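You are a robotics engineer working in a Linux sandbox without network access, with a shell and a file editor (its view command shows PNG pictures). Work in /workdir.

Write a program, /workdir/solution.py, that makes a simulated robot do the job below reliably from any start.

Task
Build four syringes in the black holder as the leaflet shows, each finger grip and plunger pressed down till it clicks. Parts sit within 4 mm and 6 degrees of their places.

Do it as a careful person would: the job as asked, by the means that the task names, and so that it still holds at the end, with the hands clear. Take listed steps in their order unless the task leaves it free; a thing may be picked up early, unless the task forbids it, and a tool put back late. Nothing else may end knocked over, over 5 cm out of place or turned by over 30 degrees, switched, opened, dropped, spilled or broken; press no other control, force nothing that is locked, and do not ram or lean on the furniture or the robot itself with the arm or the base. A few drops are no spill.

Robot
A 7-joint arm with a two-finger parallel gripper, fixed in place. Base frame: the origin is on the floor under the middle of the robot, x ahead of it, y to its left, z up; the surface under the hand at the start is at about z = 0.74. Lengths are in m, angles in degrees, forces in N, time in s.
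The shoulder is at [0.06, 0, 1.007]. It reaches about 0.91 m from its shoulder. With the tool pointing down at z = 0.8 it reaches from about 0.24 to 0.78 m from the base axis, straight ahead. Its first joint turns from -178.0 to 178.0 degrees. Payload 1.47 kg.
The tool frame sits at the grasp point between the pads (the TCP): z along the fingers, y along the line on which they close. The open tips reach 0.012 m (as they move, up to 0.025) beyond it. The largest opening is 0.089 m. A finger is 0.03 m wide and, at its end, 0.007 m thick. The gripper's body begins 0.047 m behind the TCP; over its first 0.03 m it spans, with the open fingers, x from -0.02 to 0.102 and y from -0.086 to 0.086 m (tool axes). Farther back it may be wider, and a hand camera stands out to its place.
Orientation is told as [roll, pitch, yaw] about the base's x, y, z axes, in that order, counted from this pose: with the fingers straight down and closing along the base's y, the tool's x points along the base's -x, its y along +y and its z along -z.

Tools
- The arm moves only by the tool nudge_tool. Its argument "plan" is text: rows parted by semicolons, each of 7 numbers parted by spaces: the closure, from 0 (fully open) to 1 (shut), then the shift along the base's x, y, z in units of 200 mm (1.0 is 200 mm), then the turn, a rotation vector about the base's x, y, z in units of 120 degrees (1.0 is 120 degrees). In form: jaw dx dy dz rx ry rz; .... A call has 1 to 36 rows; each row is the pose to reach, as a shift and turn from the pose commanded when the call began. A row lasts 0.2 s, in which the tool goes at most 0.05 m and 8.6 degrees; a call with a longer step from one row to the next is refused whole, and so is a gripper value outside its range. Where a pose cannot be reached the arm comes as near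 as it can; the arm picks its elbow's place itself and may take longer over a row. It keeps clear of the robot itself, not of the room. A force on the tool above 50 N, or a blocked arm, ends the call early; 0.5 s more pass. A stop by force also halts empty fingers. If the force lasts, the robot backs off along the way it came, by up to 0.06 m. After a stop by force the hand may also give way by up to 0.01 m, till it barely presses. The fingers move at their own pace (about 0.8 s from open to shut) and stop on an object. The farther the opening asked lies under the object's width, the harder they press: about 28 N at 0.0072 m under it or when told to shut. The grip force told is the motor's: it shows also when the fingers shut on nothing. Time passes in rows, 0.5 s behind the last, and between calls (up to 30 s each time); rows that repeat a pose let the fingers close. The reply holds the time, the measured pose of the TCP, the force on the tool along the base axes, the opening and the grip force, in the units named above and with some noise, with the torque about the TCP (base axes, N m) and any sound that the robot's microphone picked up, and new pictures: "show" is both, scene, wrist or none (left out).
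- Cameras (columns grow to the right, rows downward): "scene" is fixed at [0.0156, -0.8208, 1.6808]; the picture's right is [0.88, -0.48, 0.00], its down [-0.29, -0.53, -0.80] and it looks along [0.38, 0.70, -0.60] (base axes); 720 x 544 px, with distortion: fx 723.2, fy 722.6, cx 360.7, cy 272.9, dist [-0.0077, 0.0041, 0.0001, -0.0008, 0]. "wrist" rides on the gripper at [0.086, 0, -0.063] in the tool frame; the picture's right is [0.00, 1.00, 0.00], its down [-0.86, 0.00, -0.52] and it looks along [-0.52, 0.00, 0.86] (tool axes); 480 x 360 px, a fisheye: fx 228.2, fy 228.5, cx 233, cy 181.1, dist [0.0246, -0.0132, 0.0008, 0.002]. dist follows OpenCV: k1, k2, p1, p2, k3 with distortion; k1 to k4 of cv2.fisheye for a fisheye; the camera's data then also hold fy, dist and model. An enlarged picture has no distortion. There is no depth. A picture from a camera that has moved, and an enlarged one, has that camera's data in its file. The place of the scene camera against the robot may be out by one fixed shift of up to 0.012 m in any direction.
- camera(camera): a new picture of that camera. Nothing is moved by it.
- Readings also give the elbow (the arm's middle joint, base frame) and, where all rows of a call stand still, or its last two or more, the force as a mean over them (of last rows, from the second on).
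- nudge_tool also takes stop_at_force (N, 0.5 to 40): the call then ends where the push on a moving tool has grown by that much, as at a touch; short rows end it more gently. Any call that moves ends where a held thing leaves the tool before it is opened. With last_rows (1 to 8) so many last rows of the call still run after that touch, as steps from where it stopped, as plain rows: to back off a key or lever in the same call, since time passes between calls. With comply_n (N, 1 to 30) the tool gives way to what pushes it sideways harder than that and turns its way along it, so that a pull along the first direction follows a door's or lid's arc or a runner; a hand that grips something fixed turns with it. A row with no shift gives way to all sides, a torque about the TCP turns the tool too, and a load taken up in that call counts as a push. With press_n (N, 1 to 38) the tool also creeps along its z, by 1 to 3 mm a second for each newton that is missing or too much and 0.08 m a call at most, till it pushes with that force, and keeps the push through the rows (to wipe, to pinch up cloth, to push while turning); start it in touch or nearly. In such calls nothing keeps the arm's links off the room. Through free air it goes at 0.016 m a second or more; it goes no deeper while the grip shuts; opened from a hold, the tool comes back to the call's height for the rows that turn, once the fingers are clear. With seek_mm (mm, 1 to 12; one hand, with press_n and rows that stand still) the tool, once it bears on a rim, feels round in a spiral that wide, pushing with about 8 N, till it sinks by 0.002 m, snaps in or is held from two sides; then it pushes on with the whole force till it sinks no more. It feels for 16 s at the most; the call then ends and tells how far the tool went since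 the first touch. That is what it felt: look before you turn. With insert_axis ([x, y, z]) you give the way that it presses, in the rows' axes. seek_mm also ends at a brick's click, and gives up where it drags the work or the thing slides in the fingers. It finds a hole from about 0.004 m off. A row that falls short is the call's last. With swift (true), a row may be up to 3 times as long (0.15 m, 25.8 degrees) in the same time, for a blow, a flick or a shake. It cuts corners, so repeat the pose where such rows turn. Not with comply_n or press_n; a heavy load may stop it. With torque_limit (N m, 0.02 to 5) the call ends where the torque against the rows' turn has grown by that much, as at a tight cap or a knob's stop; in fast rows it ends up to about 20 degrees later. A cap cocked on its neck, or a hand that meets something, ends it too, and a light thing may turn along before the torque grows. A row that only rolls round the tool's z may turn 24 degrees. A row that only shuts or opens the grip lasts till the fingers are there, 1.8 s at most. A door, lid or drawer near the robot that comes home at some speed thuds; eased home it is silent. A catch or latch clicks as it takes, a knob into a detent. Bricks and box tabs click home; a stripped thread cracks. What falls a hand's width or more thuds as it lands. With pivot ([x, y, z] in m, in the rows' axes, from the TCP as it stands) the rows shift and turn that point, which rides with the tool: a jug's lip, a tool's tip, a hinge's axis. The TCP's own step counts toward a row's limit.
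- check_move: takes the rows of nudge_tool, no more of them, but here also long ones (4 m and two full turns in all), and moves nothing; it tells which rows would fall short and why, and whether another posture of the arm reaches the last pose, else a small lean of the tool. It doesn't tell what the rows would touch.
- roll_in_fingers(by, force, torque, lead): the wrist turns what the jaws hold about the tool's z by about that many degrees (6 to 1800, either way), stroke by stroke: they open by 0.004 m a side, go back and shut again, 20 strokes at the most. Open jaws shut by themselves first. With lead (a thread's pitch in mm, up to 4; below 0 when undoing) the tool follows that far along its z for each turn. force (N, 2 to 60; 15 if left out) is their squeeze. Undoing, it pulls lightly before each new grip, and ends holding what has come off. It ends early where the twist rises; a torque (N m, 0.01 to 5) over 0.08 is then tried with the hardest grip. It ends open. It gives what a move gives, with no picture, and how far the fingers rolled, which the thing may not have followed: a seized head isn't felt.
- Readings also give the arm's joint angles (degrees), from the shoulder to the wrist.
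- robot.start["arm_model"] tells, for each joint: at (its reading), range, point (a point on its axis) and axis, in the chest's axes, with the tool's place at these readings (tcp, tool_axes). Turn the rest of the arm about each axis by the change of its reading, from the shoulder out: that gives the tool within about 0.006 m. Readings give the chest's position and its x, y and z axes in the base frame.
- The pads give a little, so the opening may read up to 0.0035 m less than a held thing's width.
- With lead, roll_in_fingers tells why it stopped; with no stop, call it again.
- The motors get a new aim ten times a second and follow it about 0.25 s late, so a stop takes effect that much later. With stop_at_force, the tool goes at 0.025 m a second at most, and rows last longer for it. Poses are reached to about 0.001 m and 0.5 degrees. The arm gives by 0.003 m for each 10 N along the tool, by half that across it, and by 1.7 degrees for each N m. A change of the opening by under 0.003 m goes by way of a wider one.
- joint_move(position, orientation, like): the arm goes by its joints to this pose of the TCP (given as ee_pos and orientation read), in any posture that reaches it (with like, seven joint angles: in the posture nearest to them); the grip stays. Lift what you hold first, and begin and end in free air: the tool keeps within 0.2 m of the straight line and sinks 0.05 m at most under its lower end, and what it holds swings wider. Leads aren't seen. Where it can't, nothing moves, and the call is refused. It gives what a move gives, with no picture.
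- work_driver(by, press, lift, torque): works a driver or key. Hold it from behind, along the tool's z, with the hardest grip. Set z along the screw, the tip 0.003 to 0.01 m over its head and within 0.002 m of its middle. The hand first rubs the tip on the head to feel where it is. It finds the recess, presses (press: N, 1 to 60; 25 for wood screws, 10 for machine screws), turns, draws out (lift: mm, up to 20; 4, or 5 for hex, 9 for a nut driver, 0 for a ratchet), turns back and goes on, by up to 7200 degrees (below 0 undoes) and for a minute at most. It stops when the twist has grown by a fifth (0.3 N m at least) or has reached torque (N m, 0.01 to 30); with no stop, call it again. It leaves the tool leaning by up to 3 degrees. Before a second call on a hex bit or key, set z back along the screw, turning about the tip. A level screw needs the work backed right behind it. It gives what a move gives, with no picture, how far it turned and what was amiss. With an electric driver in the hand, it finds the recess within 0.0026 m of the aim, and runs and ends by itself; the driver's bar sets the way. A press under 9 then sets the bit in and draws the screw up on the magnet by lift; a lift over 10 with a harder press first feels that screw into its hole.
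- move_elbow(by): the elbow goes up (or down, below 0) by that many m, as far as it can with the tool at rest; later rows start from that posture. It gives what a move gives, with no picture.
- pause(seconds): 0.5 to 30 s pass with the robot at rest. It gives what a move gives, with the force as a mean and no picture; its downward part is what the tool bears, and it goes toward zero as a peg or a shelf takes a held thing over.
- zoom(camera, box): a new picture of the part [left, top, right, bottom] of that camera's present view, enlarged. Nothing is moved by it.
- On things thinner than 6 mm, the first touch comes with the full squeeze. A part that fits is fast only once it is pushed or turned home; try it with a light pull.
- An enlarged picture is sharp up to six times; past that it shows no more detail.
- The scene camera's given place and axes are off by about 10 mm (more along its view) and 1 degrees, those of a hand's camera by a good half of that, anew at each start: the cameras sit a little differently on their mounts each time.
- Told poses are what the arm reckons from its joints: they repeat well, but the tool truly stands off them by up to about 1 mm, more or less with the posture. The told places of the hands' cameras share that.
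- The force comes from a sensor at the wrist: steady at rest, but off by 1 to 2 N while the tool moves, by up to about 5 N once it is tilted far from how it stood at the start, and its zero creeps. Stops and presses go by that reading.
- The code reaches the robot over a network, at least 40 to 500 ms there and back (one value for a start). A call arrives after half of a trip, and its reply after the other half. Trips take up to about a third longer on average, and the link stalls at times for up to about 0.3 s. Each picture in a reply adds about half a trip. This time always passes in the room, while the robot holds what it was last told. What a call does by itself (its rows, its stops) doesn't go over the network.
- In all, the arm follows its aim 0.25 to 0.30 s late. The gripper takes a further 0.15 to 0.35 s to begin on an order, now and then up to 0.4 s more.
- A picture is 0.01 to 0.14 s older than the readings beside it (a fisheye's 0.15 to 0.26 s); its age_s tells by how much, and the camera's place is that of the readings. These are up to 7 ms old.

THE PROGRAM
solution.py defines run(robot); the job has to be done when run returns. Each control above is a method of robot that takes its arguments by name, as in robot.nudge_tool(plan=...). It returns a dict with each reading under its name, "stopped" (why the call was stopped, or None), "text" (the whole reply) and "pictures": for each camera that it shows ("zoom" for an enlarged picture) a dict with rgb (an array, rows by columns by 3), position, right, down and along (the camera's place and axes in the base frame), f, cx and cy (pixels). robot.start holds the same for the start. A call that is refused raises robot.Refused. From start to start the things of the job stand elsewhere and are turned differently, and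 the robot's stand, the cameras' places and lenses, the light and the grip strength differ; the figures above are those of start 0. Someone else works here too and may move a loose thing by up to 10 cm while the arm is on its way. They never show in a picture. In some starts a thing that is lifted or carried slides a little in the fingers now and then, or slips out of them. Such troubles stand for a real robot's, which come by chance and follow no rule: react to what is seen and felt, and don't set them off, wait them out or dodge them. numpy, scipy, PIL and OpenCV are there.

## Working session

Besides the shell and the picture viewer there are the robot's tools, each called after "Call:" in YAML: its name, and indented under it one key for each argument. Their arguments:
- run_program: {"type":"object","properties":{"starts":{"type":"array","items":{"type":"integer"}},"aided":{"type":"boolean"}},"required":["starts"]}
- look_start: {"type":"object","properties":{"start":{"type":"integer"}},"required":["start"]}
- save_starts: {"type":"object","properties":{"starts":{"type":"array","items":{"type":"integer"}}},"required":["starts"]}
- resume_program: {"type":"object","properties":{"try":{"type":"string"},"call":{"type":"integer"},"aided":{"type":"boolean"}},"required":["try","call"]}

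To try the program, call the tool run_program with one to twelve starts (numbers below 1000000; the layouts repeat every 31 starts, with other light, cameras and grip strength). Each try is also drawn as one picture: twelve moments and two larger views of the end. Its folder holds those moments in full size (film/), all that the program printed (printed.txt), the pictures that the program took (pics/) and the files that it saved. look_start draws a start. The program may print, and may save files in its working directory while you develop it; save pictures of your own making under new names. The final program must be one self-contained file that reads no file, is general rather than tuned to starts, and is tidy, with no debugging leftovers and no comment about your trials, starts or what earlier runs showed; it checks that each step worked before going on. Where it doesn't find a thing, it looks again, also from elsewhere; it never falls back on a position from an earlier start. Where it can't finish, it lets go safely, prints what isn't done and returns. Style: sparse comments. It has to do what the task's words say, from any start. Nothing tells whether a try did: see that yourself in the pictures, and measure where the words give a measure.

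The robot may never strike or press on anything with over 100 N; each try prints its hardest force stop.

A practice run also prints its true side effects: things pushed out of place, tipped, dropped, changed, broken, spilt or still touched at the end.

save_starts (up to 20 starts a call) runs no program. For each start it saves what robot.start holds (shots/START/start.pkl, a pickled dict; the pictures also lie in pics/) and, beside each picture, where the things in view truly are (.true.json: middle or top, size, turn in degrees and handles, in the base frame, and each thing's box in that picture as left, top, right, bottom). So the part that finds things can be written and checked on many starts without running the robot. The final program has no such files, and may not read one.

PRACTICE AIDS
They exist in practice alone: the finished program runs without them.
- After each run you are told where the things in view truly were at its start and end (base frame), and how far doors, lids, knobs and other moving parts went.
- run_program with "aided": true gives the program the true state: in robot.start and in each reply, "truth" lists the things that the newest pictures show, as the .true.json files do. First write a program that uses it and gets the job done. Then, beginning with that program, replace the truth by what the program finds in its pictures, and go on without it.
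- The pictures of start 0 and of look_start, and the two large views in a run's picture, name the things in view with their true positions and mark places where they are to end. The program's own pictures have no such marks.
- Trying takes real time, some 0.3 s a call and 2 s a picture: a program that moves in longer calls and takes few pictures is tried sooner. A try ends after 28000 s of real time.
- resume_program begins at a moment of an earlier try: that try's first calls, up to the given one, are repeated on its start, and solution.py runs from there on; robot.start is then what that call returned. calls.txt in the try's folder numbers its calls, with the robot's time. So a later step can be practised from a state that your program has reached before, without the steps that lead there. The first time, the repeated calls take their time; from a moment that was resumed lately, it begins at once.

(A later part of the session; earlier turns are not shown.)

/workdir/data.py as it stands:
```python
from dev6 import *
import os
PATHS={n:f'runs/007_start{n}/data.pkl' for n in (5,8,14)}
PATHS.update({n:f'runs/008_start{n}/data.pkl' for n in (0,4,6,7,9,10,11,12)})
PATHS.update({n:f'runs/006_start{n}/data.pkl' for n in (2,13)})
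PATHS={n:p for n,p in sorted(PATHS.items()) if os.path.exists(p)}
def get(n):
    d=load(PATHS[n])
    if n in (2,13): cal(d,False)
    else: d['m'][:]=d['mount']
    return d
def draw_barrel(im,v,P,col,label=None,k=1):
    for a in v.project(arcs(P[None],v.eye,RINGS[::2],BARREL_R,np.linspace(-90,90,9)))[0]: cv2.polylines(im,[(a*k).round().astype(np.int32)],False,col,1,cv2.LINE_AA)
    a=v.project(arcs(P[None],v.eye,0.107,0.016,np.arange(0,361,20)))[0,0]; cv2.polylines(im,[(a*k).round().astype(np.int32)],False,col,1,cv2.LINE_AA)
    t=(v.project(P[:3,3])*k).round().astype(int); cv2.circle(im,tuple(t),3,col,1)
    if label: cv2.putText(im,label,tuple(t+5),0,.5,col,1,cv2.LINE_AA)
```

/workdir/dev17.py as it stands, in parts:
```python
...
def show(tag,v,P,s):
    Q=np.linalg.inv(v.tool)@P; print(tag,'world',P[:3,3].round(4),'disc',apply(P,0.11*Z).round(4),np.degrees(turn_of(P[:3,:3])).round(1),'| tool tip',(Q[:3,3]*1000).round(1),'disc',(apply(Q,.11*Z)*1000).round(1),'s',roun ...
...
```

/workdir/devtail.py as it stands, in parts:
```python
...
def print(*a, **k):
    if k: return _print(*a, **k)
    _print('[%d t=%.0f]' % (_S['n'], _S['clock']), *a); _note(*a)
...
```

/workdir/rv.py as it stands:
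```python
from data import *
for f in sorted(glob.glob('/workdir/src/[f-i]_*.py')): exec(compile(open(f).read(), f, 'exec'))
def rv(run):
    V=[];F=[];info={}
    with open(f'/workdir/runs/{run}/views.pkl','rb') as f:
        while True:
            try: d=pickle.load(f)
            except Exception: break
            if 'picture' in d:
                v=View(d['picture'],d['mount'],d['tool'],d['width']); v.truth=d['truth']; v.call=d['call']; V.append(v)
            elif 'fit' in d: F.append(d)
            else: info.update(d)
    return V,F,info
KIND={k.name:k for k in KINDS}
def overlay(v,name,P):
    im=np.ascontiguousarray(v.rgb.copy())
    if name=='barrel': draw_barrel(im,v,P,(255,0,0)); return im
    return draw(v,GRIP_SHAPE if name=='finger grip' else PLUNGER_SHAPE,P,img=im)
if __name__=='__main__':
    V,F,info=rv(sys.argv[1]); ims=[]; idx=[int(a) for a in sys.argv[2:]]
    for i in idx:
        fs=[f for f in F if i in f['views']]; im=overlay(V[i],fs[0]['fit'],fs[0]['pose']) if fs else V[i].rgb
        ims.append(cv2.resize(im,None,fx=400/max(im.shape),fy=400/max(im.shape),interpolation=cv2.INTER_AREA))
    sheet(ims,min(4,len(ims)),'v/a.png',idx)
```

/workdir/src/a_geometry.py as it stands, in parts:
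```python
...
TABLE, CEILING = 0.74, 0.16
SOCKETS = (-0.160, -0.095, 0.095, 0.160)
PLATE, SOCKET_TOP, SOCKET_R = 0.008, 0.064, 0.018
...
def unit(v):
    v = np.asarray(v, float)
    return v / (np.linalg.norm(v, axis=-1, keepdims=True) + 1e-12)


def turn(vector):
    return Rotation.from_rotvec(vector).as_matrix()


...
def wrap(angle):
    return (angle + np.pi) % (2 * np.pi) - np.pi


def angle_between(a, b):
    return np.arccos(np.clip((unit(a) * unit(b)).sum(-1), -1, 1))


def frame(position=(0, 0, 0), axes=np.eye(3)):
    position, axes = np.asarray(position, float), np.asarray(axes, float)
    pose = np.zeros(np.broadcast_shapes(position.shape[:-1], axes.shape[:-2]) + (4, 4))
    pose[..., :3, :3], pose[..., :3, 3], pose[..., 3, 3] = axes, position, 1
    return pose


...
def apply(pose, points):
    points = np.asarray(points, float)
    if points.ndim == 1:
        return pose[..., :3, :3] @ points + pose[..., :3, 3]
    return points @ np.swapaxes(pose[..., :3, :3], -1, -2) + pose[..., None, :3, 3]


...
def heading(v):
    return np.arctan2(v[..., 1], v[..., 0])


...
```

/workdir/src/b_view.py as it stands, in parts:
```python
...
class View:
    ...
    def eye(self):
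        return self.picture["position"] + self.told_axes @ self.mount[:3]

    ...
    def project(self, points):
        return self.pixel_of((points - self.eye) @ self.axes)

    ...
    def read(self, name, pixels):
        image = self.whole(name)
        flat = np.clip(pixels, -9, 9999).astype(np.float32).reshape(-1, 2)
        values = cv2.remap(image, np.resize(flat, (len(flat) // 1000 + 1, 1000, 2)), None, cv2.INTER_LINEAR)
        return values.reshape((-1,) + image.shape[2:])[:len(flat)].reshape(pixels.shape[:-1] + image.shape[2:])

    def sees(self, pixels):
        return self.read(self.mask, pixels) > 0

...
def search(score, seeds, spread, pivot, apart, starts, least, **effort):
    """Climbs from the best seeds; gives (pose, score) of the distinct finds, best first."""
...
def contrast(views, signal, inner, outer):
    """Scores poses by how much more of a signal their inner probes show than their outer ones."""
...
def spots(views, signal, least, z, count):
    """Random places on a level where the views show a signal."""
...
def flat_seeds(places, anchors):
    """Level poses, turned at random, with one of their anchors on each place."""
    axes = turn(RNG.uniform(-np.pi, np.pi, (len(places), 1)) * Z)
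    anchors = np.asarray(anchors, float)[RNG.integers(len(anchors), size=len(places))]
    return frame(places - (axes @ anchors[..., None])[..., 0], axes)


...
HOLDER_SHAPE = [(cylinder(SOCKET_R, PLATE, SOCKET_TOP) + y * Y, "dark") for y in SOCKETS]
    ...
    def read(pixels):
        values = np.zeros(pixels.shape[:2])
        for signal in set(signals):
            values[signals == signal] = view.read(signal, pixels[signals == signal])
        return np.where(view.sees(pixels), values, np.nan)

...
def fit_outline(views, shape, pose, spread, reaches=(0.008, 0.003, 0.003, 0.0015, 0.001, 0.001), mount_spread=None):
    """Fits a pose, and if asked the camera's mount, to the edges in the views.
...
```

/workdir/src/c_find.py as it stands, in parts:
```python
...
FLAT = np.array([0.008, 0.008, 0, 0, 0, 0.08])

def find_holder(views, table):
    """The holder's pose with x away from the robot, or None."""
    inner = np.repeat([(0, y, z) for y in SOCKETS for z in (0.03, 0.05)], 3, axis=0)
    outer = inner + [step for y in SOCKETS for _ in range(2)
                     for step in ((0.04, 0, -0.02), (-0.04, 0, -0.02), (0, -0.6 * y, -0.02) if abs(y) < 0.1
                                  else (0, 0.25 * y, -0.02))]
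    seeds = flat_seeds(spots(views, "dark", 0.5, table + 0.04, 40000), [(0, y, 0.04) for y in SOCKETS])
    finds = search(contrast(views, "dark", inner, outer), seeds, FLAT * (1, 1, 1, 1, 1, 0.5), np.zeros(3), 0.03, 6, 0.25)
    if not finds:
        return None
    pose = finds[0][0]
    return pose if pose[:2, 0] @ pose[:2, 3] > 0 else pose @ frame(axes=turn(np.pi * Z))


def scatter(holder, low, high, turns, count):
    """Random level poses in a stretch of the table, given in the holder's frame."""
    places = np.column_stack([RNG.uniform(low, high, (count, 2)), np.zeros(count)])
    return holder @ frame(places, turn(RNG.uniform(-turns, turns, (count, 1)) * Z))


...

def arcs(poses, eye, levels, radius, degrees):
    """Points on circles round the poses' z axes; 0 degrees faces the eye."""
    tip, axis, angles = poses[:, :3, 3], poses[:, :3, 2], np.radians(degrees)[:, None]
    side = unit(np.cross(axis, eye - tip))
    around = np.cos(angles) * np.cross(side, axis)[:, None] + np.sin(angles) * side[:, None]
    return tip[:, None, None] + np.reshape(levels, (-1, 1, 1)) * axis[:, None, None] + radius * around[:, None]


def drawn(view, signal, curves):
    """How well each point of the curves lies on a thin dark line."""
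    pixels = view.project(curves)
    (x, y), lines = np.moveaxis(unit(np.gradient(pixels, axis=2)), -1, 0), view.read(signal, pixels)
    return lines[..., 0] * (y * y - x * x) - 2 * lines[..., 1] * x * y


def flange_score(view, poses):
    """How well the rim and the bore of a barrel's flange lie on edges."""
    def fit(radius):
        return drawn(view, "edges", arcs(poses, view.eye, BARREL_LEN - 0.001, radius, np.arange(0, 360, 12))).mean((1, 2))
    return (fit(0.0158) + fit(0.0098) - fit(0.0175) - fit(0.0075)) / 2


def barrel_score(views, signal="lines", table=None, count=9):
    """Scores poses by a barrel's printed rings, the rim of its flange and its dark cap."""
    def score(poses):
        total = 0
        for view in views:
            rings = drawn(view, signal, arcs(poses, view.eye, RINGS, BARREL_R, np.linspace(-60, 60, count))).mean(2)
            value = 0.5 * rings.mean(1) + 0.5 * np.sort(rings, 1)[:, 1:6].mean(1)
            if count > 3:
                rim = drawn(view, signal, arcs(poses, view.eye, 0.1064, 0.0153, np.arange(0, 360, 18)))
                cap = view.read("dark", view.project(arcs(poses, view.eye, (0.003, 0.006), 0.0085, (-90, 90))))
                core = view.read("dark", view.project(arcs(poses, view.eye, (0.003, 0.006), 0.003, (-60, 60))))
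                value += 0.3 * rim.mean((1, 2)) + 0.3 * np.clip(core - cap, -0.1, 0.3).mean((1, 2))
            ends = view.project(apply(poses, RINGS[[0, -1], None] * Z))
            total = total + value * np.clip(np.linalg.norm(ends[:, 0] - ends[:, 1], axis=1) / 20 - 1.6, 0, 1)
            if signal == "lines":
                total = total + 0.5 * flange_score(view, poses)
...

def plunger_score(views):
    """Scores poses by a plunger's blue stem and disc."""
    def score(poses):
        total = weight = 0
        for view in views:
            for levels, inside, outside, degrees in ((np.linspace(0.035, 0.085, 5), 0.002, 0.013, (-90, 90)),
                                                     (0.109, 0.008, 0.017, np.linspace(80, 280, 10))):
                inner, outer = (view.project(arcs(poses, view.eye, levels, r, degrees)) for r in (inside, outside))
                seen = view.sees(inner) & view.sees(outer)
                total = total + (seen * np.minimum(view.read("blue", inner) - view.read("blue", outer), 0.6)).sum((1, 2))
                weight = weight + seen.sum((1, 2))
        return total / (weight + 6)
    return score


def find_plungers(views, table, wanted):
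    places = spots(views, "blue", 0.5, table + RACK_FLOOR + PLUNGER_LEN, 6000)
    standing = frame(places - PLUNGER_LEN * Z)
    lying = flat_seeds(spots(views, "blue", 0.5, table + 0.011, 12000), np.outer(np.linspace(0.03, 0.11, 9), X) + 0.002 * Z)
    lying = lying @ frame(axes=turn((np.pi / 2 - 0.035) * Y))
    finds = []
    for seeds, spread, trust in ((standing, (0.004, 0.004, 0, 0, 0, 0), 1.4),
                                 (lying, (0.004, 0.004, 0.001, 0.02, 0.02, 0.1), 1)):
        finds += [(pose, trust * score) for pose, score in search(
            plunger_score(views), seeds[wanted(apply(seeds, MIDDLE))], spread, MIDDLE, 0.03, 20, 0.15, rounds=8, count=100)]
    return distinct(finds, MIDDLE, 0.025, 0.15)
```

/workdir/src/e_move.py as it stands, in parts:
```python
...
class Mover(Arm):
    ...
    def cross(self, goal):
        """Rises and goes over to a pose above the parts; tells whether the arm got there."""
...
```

View /workdir/v/a.png

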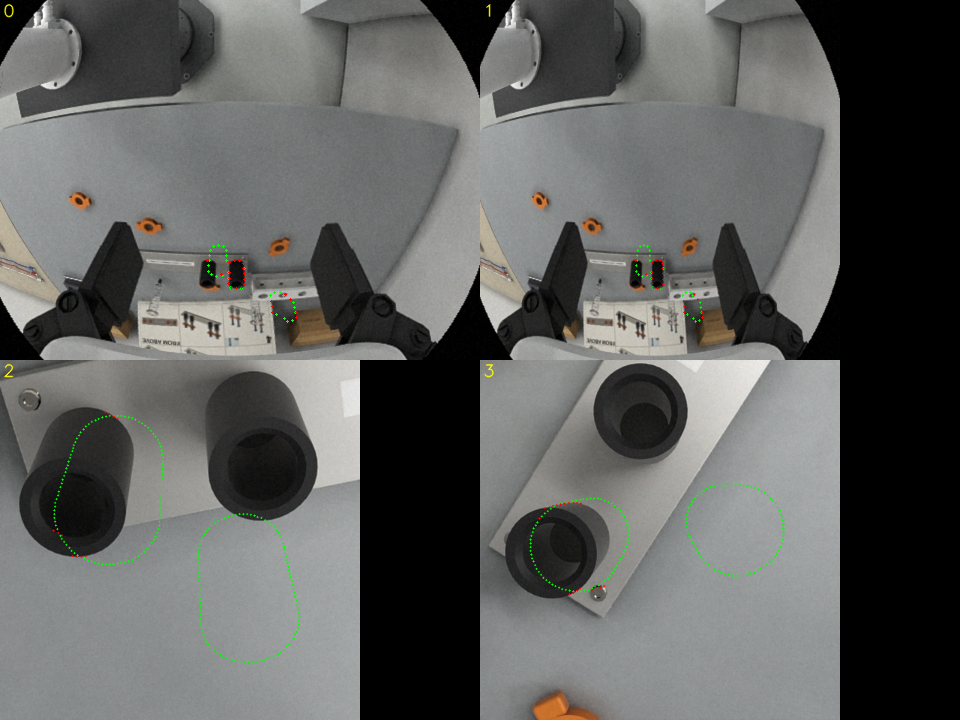

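```bash
cd /workdir && cat > dev34.py <<'EOF'
from rv import *
rows=[]
for d in sorted(glob.glob('runs/01[12]_start*')):
    V,F,info=rv(d[5:])
    if 'holder' not in info: continue
    H=info['holder']
    plain=[v for v in V if v.dist is not None][1:7]
    for k,v in enumerate(plain):
        v.mount=np.zeros(7)
        h=find_holder([v],TABLE)
        if h is None: rows.append((d[5:],k,None)); continue
        h2,share=fit_outline([v], HOLDER_SHAPE, h, np.array([0.02, 0.02, 1e-4, 1e-4, 1e-4, 0.1]),(0.02, 0.004, 0.004, 0.003))
        seen=v.sees(v.project(apply(h2,[(0,y,0.04) for y in SOCKETS]))).sum()
        err=np.linalg.norm(h2[:2,3]-H[:2,3]); da=np.degrees(wrap(heading(h2[:3,0])-heading(H[:3,0])))
        rows.append((d[5:],k,(err,da,share,seen)))
good=[r for r in rows if r[2] and r[2][0]<0.03 and abs(r[2][1])<6]
print(len(rows),len(good))
for n in (2,3,4): print('good seen',n,np.round(sorted(r[2][2] for r in good if r[2][3]==n),2))
for r in rows:
    if r not in good: print(r[0],r[1],r[2] and np.round(r[2],2))
EOF
python3 dev34.py
```

```text
96 79
good seen 2 [0.32 0.32 0.35 0.35 0.35 0.35 0.38 0.42 0.45 0.48 0.52 0.6  0.62 0.68
 0.68 0.68 0.72 0.78 0.78 0.78 0.82]
good seen 3 [0.28 0.43 0.45 0.5  0.51 0.52 0.52 0.54 0.56 0.56 0.56 0.62]
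good seen 4 [0.22 0.24 0.27 0.29 0.29 0.29 0.3  0.3  0.31 0.31 0.31 0.32 0.32 0.32
 0.33 0.35 0.35 0.35 0.35 0.36 0.36 0.37 0.37 0.39 0.4  0.41 0.42 0.43
 0.43 0.44 0.44 0.44 0.46 0.47 0.47 0.48 0.5  0.51 0.52 0.53 0.55 0.57
 0.59 0.61 0.62 0.66]
011_start11 2 [  0.64 -47.14   0.1    3.  ]
011_start11 3 [0.01 6.65 0.31 4.  ]
011_start12 2 [  0.03 -17.81   0.25   2.  ]
011_start13 1 [0.25 1.79 0.33 4.  ]
011_start13 4 [  0.18 -25.82   0.25   2.  ]
011_start2 5 [ 0.26 -2.51  0.33  4.  ]
011_start3 4 [  0.04 -13.31   0.22   2.  ]
012_start2 2 [  0.4  -10.52   0.21   4.  ]
012_start35 0 [  0.22 -51.48   0.32   4.  ]
012_start35 1 [  0.22 -51.48   0.3    4.  ]
012_start35 2 [  0.14 103.45   0.15   3.  ]
012_start35 3 [  0.23 -43.84   0.26   4.  ]
012_start35 4 [ 0.25 14.93  0.22  4.  ]
012_start35 5 [  0.22 -51.48   0.3    4.  ]
012_start37 4 [ 0.01 -7.78  0.2   2.  ]
012_start40 2 [ 0.02 -9.99  0.18  2.  ]
012_start45 0 [0.02 6.11 0.23 4.  ]
```

```bash
cd /workdir && python3 - <<'EOF'
p='src/c_find.py'; s=open(p).read()
old=s[s.index('def find_holder'):s.index('def scatter')]
new='''def find_holder(views, table):
    """The holder's pose with x away from the robot, and how plainly all its sockets show."""
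    scores = []
    for y in SOCKETS:
        inner = np.repeat([(0, y, 0.03), (0, y, 0.05)], 3, axis=0)
        aside = -0.6 * y if abs(y) < 0.1 else 0.25 * y
        scores.append(contrast(views, "dark", inner, inner + [(0.04, 0, -0.02), (-0.04, 0, -0.02), (0, aside, -0.02)] * 2))

    def score(poses):
        each = np.array([socket(poses) for socket in scores])
        return (each.mean(0) + each.min(0)) / 2

    seeds = flat_seeds(spots(views, "dark", 0.5, table + 0.04, 80000), [(0, y, 0.04) for y in SOCKETS])
    for pose, value in search(score, seeds, FLAT * (1, 1, 1, 1, 1, 0.5), 0 * Z, 0.03, 10, -1):
        return pose @ frame(axes=turn((pose[:2, 0] @ pose[:2, 3] < 0) * np.pi * Z)), value
    return None, 0


'''
s=s.replace(old,new)
open(p,'w').write(s)
EOF
cat > dev34.py <<'EOF'
from rv import *
import time
rows=[]
for d in sorted(glob.glob('runs/01[012]_start*')):
    V,F,info=rv(d[5:])
    if 'holder' not in info: continue
    H=info['holder']
    plain=[v for v in V if v.dist is not None][1:]
    if '35' in d: plain=plain[:1]+[v for v in plain if v.call>149]
    for v in plain: v.mount=np.zeros(7)
    out=[]
    for ks in ((0,),(1,),(3,),(5,),(0,1),(0,4),(0,5),(0,1,4),(0,2,5)):
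        t=time.time(); h,val=find_holder([plain[k] for k in ks],TABLE)
        err=np.linalg.norm(h[:2,3]-H[:2,3]); da=np.degrees(wrap(heading(h[:3,0])-heading(H[:3,0])))
        out.append('%.2f%s'%(val,'(%2.0f,%2.0f)'%(err*1000,da) if err<0.04 and abs(da)<10 else '  BAD  '))
    print(d[5:].ljust(12),*out,'%.1f'%(time.time()-t))
EOF
python3 dev34.py
```

```text
010_start0   0.46(19,-2) 0.39( 5, 4) 0.43(14, 5) 0.36( 9,-3) 0.44( 7,-0) 0.47(16,-2) 0.47( 8,-2) 0.47(16,-3) 0.50( 8,-2) 1.3
010_start10  0.44(27, 2) 0.36(13,-0) 0.42( 3, 6) 0.39(15, 4) 0.44(12, 6) 0.39( 6, 1) 0.44(14, 3) 0.45( 9, 1) 0.42( 6, 4) 1.4
010_start13  0.42(22, 3) 0.40  BAD   0.37(22,-2) 0.36(17,-4) 0.41  BAD   0.41(18,-5) 0.40  BAD   0.41  BAD   0.43(22, 4) 1.3
010_start14  0.34(24, 7) 0.39(12, 4) 0.43(13, 5) 0.37( 9,-2) 0.38(11, 2) 0.45(15,-0) 0.34(10,-7) 0.44(12, 2) 0.45( 9,-3) 1.3
010_start2   0.39(15, 5) 0.34(12,-1) 0.42( 5, 5) 0.41  BAD   0.40(11, 3) 0.43( 8, 2) 0.44(10, 4) 0.45( 8, 2) 0.47(10, 4) 1.3
010_start4   0.43( 2, 3) 0.41( 8, 4) 0.44(11, 3) 0.34( 8,-2) 0.47( 4, 3) 0.45( 3, 1) 0.45( 2, 4) 0.50( 1, 3) 0.48( 3, 2) 1.4
010_start5   0.45( 9,-2) 0.37(23, 5) 0.42( 7, 6) 0.37(12,-2) 0.43( 9,-2) 0.46(12,-4) 0.50(10,-2) 0.46( 8,-2) 0.52(10,-2) 1.3
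010_start6   0.45(25,-2) 0.38(17, 2) 0.42( 4, 4) 0.36(12,-3) 0.45(16, 1) 0.47(24,-3) 0.44(16,-1) 0.46(15, 1) 0.47(10,-0) 1.2
010_start7   0.39(22, 2) 0.40(17, 4) 0.42(15, 6) 0.37( 4,-3) 0.45(16, 4) 0.41(18, 8) 0.43(14, 2) 0.45(10, 3) 0.42( 8,-4) 1.3
010_start9   0.42( 8,-5) 0.39(12, 5) 0.44(20, 6) 0.30( 6, 1) 0.44(19, 4) 0.45(16, 5) 0.46( 9,-3) 0.45(15, 4) 0.48( 6,-1) 1.3
011_start1   0.42( 9, 8) 0.32(13, 0) 0.43(17, 5) 0.38(15, 5) 0.45( 9, 8) 0.40(12, 1) 0.43( 7, 4) 0.47(12, 1) 0.46(10, 4) 1.3
011_start10  0.44(26, 2) 0.36(13, 0) 0.42( 5, 6) 0.40(15, 4) 0.44(12, 6) 0.39( 6, 1) 0.44(11, 4) 0.45( 9, 1) 0.42( 9, 1) 1.3
011_start11  0.44(14,-3) 0.38(21, 4) 0.44( 9, 6) 0.37( 8,-4) 0.42(12,-3) 0.45(18, 5) 0.49(11,-3) 0.46(13, 3) 0.52(10,-3) 1.4
011_start12  0.40(19, 4) 0.33  BAD   0.43(19, 6) 0.38  BAD   0.40( 9, 3) 0.40( 7, 5) 0.44(15, 5) 0.42( 9,-1) 0.46(10, 4) 1.4
011_start13  0.42(22, 4) 0.41  BAD   0.35(15,-3) 0.37(10,-3) 0.42  BAD   0.41(18,-5) 0.39  BAD   0.42  BAD   0.42(22, 4) 1.4
011_start15  0.46(29,-1) 0.39(20, 4) 0.44(13, 4) 0.35(16,-3) 0.45(13, 1) 0.48(19,-2) 0.42( 8, 0) 0.47(12, 1) 0.47( 9,-2) 1.4
011_start2   0.39(15, 5) 0.33(10,-0) 0.43(18, 5) 0.42  BAD   0.40(11, 4) 0.43( 8, 2) 0.44(10, 4) 0.45( 8, 2) 0.47(11, 4) 1.3
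011_start3   0.38( 7,-6) 0.40(10, 4) 0.44(19, 5) 0.36(11,-6) 0.42(19, 2) 0.43(13, 3) 0.43( 8,-5) 0.45(18, 2) 0.47( 6,-3) 1.4
011_start5   0.45( 9,-2) 0.37(24, 4) 0.42( 8, 6) 0.36(11,-3) 0.43( 9,-3) 0.47(11,-4) 0.49(11,-3) 0.46( 9,-2) 0.52(10,-2) 1.4
012_start2   0.39(15, 5) 0.34(12,-2) 0.43( 5, 5) 0.41  BAD   0.40(11, 3) 0.43( 7, 2) 0.44(10, 4) 0.45( 8, 3) 0.47(13, 5) 1.3
012_start35  0.31  BAD   0.39(10, 5) 0.43(22, 5) 0.34( 7,-1) 0.41( 6, 4) 0.27  BAD   0.37(13, 7) 0.44( 6, 3) 0.42( 5,-4) 1.3
012_start37  0.46(25,-2) 0.39(18, 4) 0.44(13, 6) 0.36( 8,-2) 0.44( 6, 1) 0.47(27,-1) 0.48( 6,-2) 0.45( 5, 1) 0.49( 8,-3) 1.3
012_start38  0.41(22, 3) 0.37(10,-1) 0.43( 6, 5) 0.39(12, 4) 0.40(13, 3) 0.46(17, 2) 0.44(12, 3) 0.44(11,-2) 0.47(12, 3) 1.3
012_start39  0.42(27, 1) 0.36( 8, 5) 0.44(11, 7) 0.37( 8,-2) 0.43(17, 3) 0.43(24,-1) 0.43(16, 0) 0.45(16, 1) 0.45(12,-3) 1.3
012_start40  0.40(14, 2) 0.37( 4,-2) 0.44(13, 5) 0.41( 7, 4) 0.42(12, 3) 0.44(10, 2) 0.45( 7, 3) 0.45( 9,-1) 0.47( 9, 3) 1.4
012_start45  0.37(16, 7) 0.38(11, 3) 0.43( 6, 5) 0.33( 8,-1) 0.41(21, 0) 0.44( 7,-3) 0.43(10,-1) 0.44( 4,-3) 0.46( 8, 1) 1.2
```

```bash
cd /workdir && python3 - <<'EOF'
p='src/c_find.py'; s=open(p).read()
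old=s[s.index('def find_holder'):s.index('def scatter')]
new='''def arcs(poses, eye, levels, radius, degrees):
    """Points on circles round the poses' z axes; 0 degrees faces the eye."""
    tip, axis, angles = poses[:, :3, 3], poses[:, :3, 2], np.radians(degrees)[:, None]
    side = unit(np.cross(axis, eye - tip))
    around = np.cos(angles) * np.cross(side, axis)[:, None] + np.sin(angles) * side[:, None]
    return tip[:, None, None] + np.reshape(levels, (-1, 1, 1)) * axis[:, None, None] + radius * around[:, None]


def round_contrast(views, signal, probes):
    """Scores the poses of a round thing; each probe is levels, inner radius, outer radius and angles."""
    def score(poses):
        total = weight = 0
        for view, (levels, inside, outside, degrees) in itertools.product(views, probes):
            inner, outer = (view.project(arcs(poses, view.eye, levels, r, degrees)) for r in (inside, outside))
            seen = view.sees(inner) & view.sees(outer)
            total = total + (seen * np.minimum(view.read(signal, inner) - view.read(signal, outer), 0.6)).sum((1, 2))
            weight = weight + seen.sum((1, 2))
        return total / (weight + 6)
    return score


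def find_holder(views, table):
    """The holder's pose with x away from the robot, and how plainly all its sockets show."""
    socket = round_contrast(views, "dark", ((PLATE, 0.011, 0.027, (-80, -40, 0, 40, 80)), (0.036, 0.011, 0.027, (-90, 90)),
                                            (SOCKET_TOP, 0.011, 0.027, (100, 140, 180, 220, 260))))

    def score(poses):
        each = np.array([socket(poses @ frame(y * Y)) for y in SOCKETS])
        return (each.mean(0) + each.min(0)) / 2

    seeds = flat_seeds(spots(views, "dark", 0.5, table + 0.04, 80000), [(0, y, 0.04) for y in SOCKETS])
    for pose, value in search(score, seeds, FLAT * (1, 1, 1, 1, 1, 0.5), 0 * Z, 0.03, 12, -1, count=100):
        return pose @ frame(axes=turn((pose[:2, 0] @ pose[:2, 3] < 0) * np.pi * Z)), value
    return None, 0


'''
a=s.index('def arcs('); b=s.index('def drawn(')
s=s[:a]+s[b:]
s=s.replace(old,new)
a=s.index('def plunger_score'); b=s.index('def find_plungers')
s=s[:a]+'''def plunger_score(views):
    return round_contrast(views, "blue", ((np.linspace(0.035, 0.085, 5), 0.002, 0.013, (-90, 90)),
                                          (0.109, 0.008, 0.017, np.linspace(80, 280, 10))))


'''+s[b:]
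open(p,'w').write(s)
EOF
sed -i 's/01\[012\]_start/01[12]_start/' dev34.py; python3 dev34.py
```

```text
Still running in the background as job /tmp/bash_jobs.1000/8c6b77bcf53a (pid 5729).
```

```bash
cd /workdir && top -bn1 | head -12; cat /tmp/bash_jobs.1000/8c6b77bcf53a/stdout
```

```text
top - 20:13:49 up  4:49,  0 users,  load average: 1.04, 0.97, 0.69
Tasks: 83 total, 2 running, 81 sleep, 0 d-sleep, 0 stopped, 0 zombie
%Cpu(s): 47.6 us,  2.4 sy,  0.0 ni, 40.5 id,  0.0 wa,  0.0 hi,  0.0 si,  9.5 st 
MiB Mem :   3984.7 total,   2509.2 free,    625.8 used,   1087.0 buff/cache     
MiB Swap:      0.0 total,      0.0 free,      0.0 used.   3358.9 avail Mem 

  PID USER      PR  NI    VIRT    RES    SHR S  %CPU  %MEM     TIME+ COMMAND
 5733 agent     20   0  709308 324388  47332 R  93.8   7.9   9:36.30 python3.13
    1 root      10 -10   66320  13844   9984 S   0.0   0.3   1:18.72 process_a+
    2 root      20   0       0      0      0 S   0.0   0.0   0:00.00 kthreadd
    3 root      20   0       0      0      0 S   0.0   0.0   0:00.00 pool_work+
    4 root       0 -20       0      0      0 I   0.0   0.0   0:00.00 kworker/R+
```

```bash
cd /workdir && kill -- -$(cat /tmp/bash_jobs.1000/8c6b77bcf53a/pid); python3 - <<'EOF'
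p='src/c_find.py'; s=open(p).read()
old=s[s.index('    seeds = flat_seeds(spots(views, "dark", 0.5, table + 0.04, 80000)'):s.index('def scatter')]
new='''    seeds = flat_seeds(spots(views, "dark", 0.5, table + 0.04, 150000), [(0, y, 0.04) for y in SOCKETS])
    reach = np.linalg.norm(seeds[:, :2, 3], axis=1)
    seeds = seeds[(reach > 0.35) & (reach < 0.9) & (angle_between(seeds[:, :2, 0], seeds[:, :2, 3]) < 1)][:12000]
    finds = search(score, seeds, FLAT * (1, 1, 1, 1, 1, 0.5), 0 * Z, 0.03, 8, 0, rounds=8, count=100)
    return finds[0] if finds else (None, 0)


'''
s=s.replace(old,new)
open(p,'w').write(s)
EOF
timeout 550 python3 -u dev34.py
```

```text
011_start1   0.35( 8,-0) 0.22( 6, 0) 0.32( 8,-0) 0.22( 6,-1) 0.38( 7, 0) 0.36( 5,-0) 0.35( 7,-0) 0.38( 4, 1) 0.38( 7,-1) 2.6
011_start10  0.34(10, 0) 0.27( 2, 1) 0.31( 7, 0) 0.21(11, 1) 0.36( 8, 1) 0.38( 7, 0) 0.33( 6, 0) 0.40( 6, 0) 0.34( 6,-0) 2.3
011_start11  0.36( 6, 0) 0.22( 8,-1) 0.33( 7,-0) 0.28( 5, 1) 0.34( 6, 0) 0.39( 7, 0) 0.38( 5, 0) 0.35( 7, 1) 0.42( 5, 0) 2.3
011_start12  0.26( 5,-0) 0.22( 4, 1) 0.31( 4, 1) 0.24( 4, 0) 0.29( 6, 0) 0.32( 4,-1) 0.31( 5, 0) 0.32( 3,-1) 0.35( 6, 0) 2.4
011_start13  0.20  BAD   0.20( 5,-0) 0.25( 3,-1) 0.18  BAD   0.24( 3, 1) 0.29( 4,-1) 0.23  BAD   0.30( 3, 1) 0.29( 4,-1) 2.3
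011_start15  0.32( 7,-1) 0.25( 4,-1) 0.33( 3, 0) 0.27( 3,-0) 0.35( 2,-0) 0.35( 6,-1) 0.40( 1,-0) 0.37( 3,-0) 0.41( 2,-0) 2.4
011_start2   0.29( 8,-0) 0.22( 8,-0) 0.32( 9,-1) 0.22( 6,-1) 0.33( 8,-0) 0.32( 5,-0) 0.31( 6,-1) 0.32( 3, 1) 0.36( 7,-0) 2.4
011_start3   0.36( 8,-1) 0.25( 5, 0) 0.32( 7, 0) 0.28( 1, 1) 0.38( 7,-0) 0.36( 8,-1) 0.42( 3, 1) 0.39( 5, 0) 0.44( 3, 1) 2.2
011_start5   0.34( 7,-0) 0.22(10, 0) 0.31( 5,-0) 0.27( 3, 1) 0.33( 4, 0) 0.36( 8,-0) 0.38( 3,-0) 0.36( 5,-0) 0.42( 4, 0) 2.3
012_start2   0.29( 9,-0) 0.23( 7, 0) 0.32( 9,-0) 0.22( 6,-1) 0.33( 9,-0) 0.32( 5,-0) 0.31( 6,-0) 0.32( 4, 1) 0.36( 7,-0) 2.1
012_start35  0.19  BAD   0.23( 8, 0) 0.32( 8, 0) 0.25( 6,-1) 0.30( 9, 1) 0.16  BAD   0.38( 4, 0) 0.30( 9, 1) 0.38( 3,-0) 2.2
012_start37  0.35( 8,-1) 0.18( 5, 1) 0.32( 5,-0) 0.27( 6, 1) 0.35( 7, 0) 0.35( 7, 0) 0.39( 4, 1) 0.37( 7, 1) 0.41( 4,-0) 2.1
012_start38  0.27( 8,-0) 0.29( 8, 0) 0.31( 4, 0) 0.21( 4, 0) 0.34( 7,-0) 0.32( 4, 0) 0.29( 8,-1) 0.35( 4,-0) 0.34( 8,-1) 2.0
012_start39  0.35( 6,-0) 0.26( 4, 1) 0.32( 2, 1) 0.25( 2, 1) 0.35( 3, 0) 0.35( 5, 1) 0.39( 3, 1) 0.37( 2, 1) 0.42( 3, 1) 2.0
012_start40  0.25(15,-0) 0.28( 8, 1) 0.31( 3,-0) 0.22( 8,-0) 0.29(12, 0) 0.26( 3,-0) 0.28(12, 0) 0.33( 3, 0) 0.28( 9, 0) 2.2
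012_start45  0.38( 7,-0) 0.20( 7,-0) 0.32( 8, 0) 0.24( 5,-0) 0.35( 6,-1) 0.40( 5,-0) 0.36( 4, 1) 0.39( 5,-1) 0.39( 4, 1) 2.2
```

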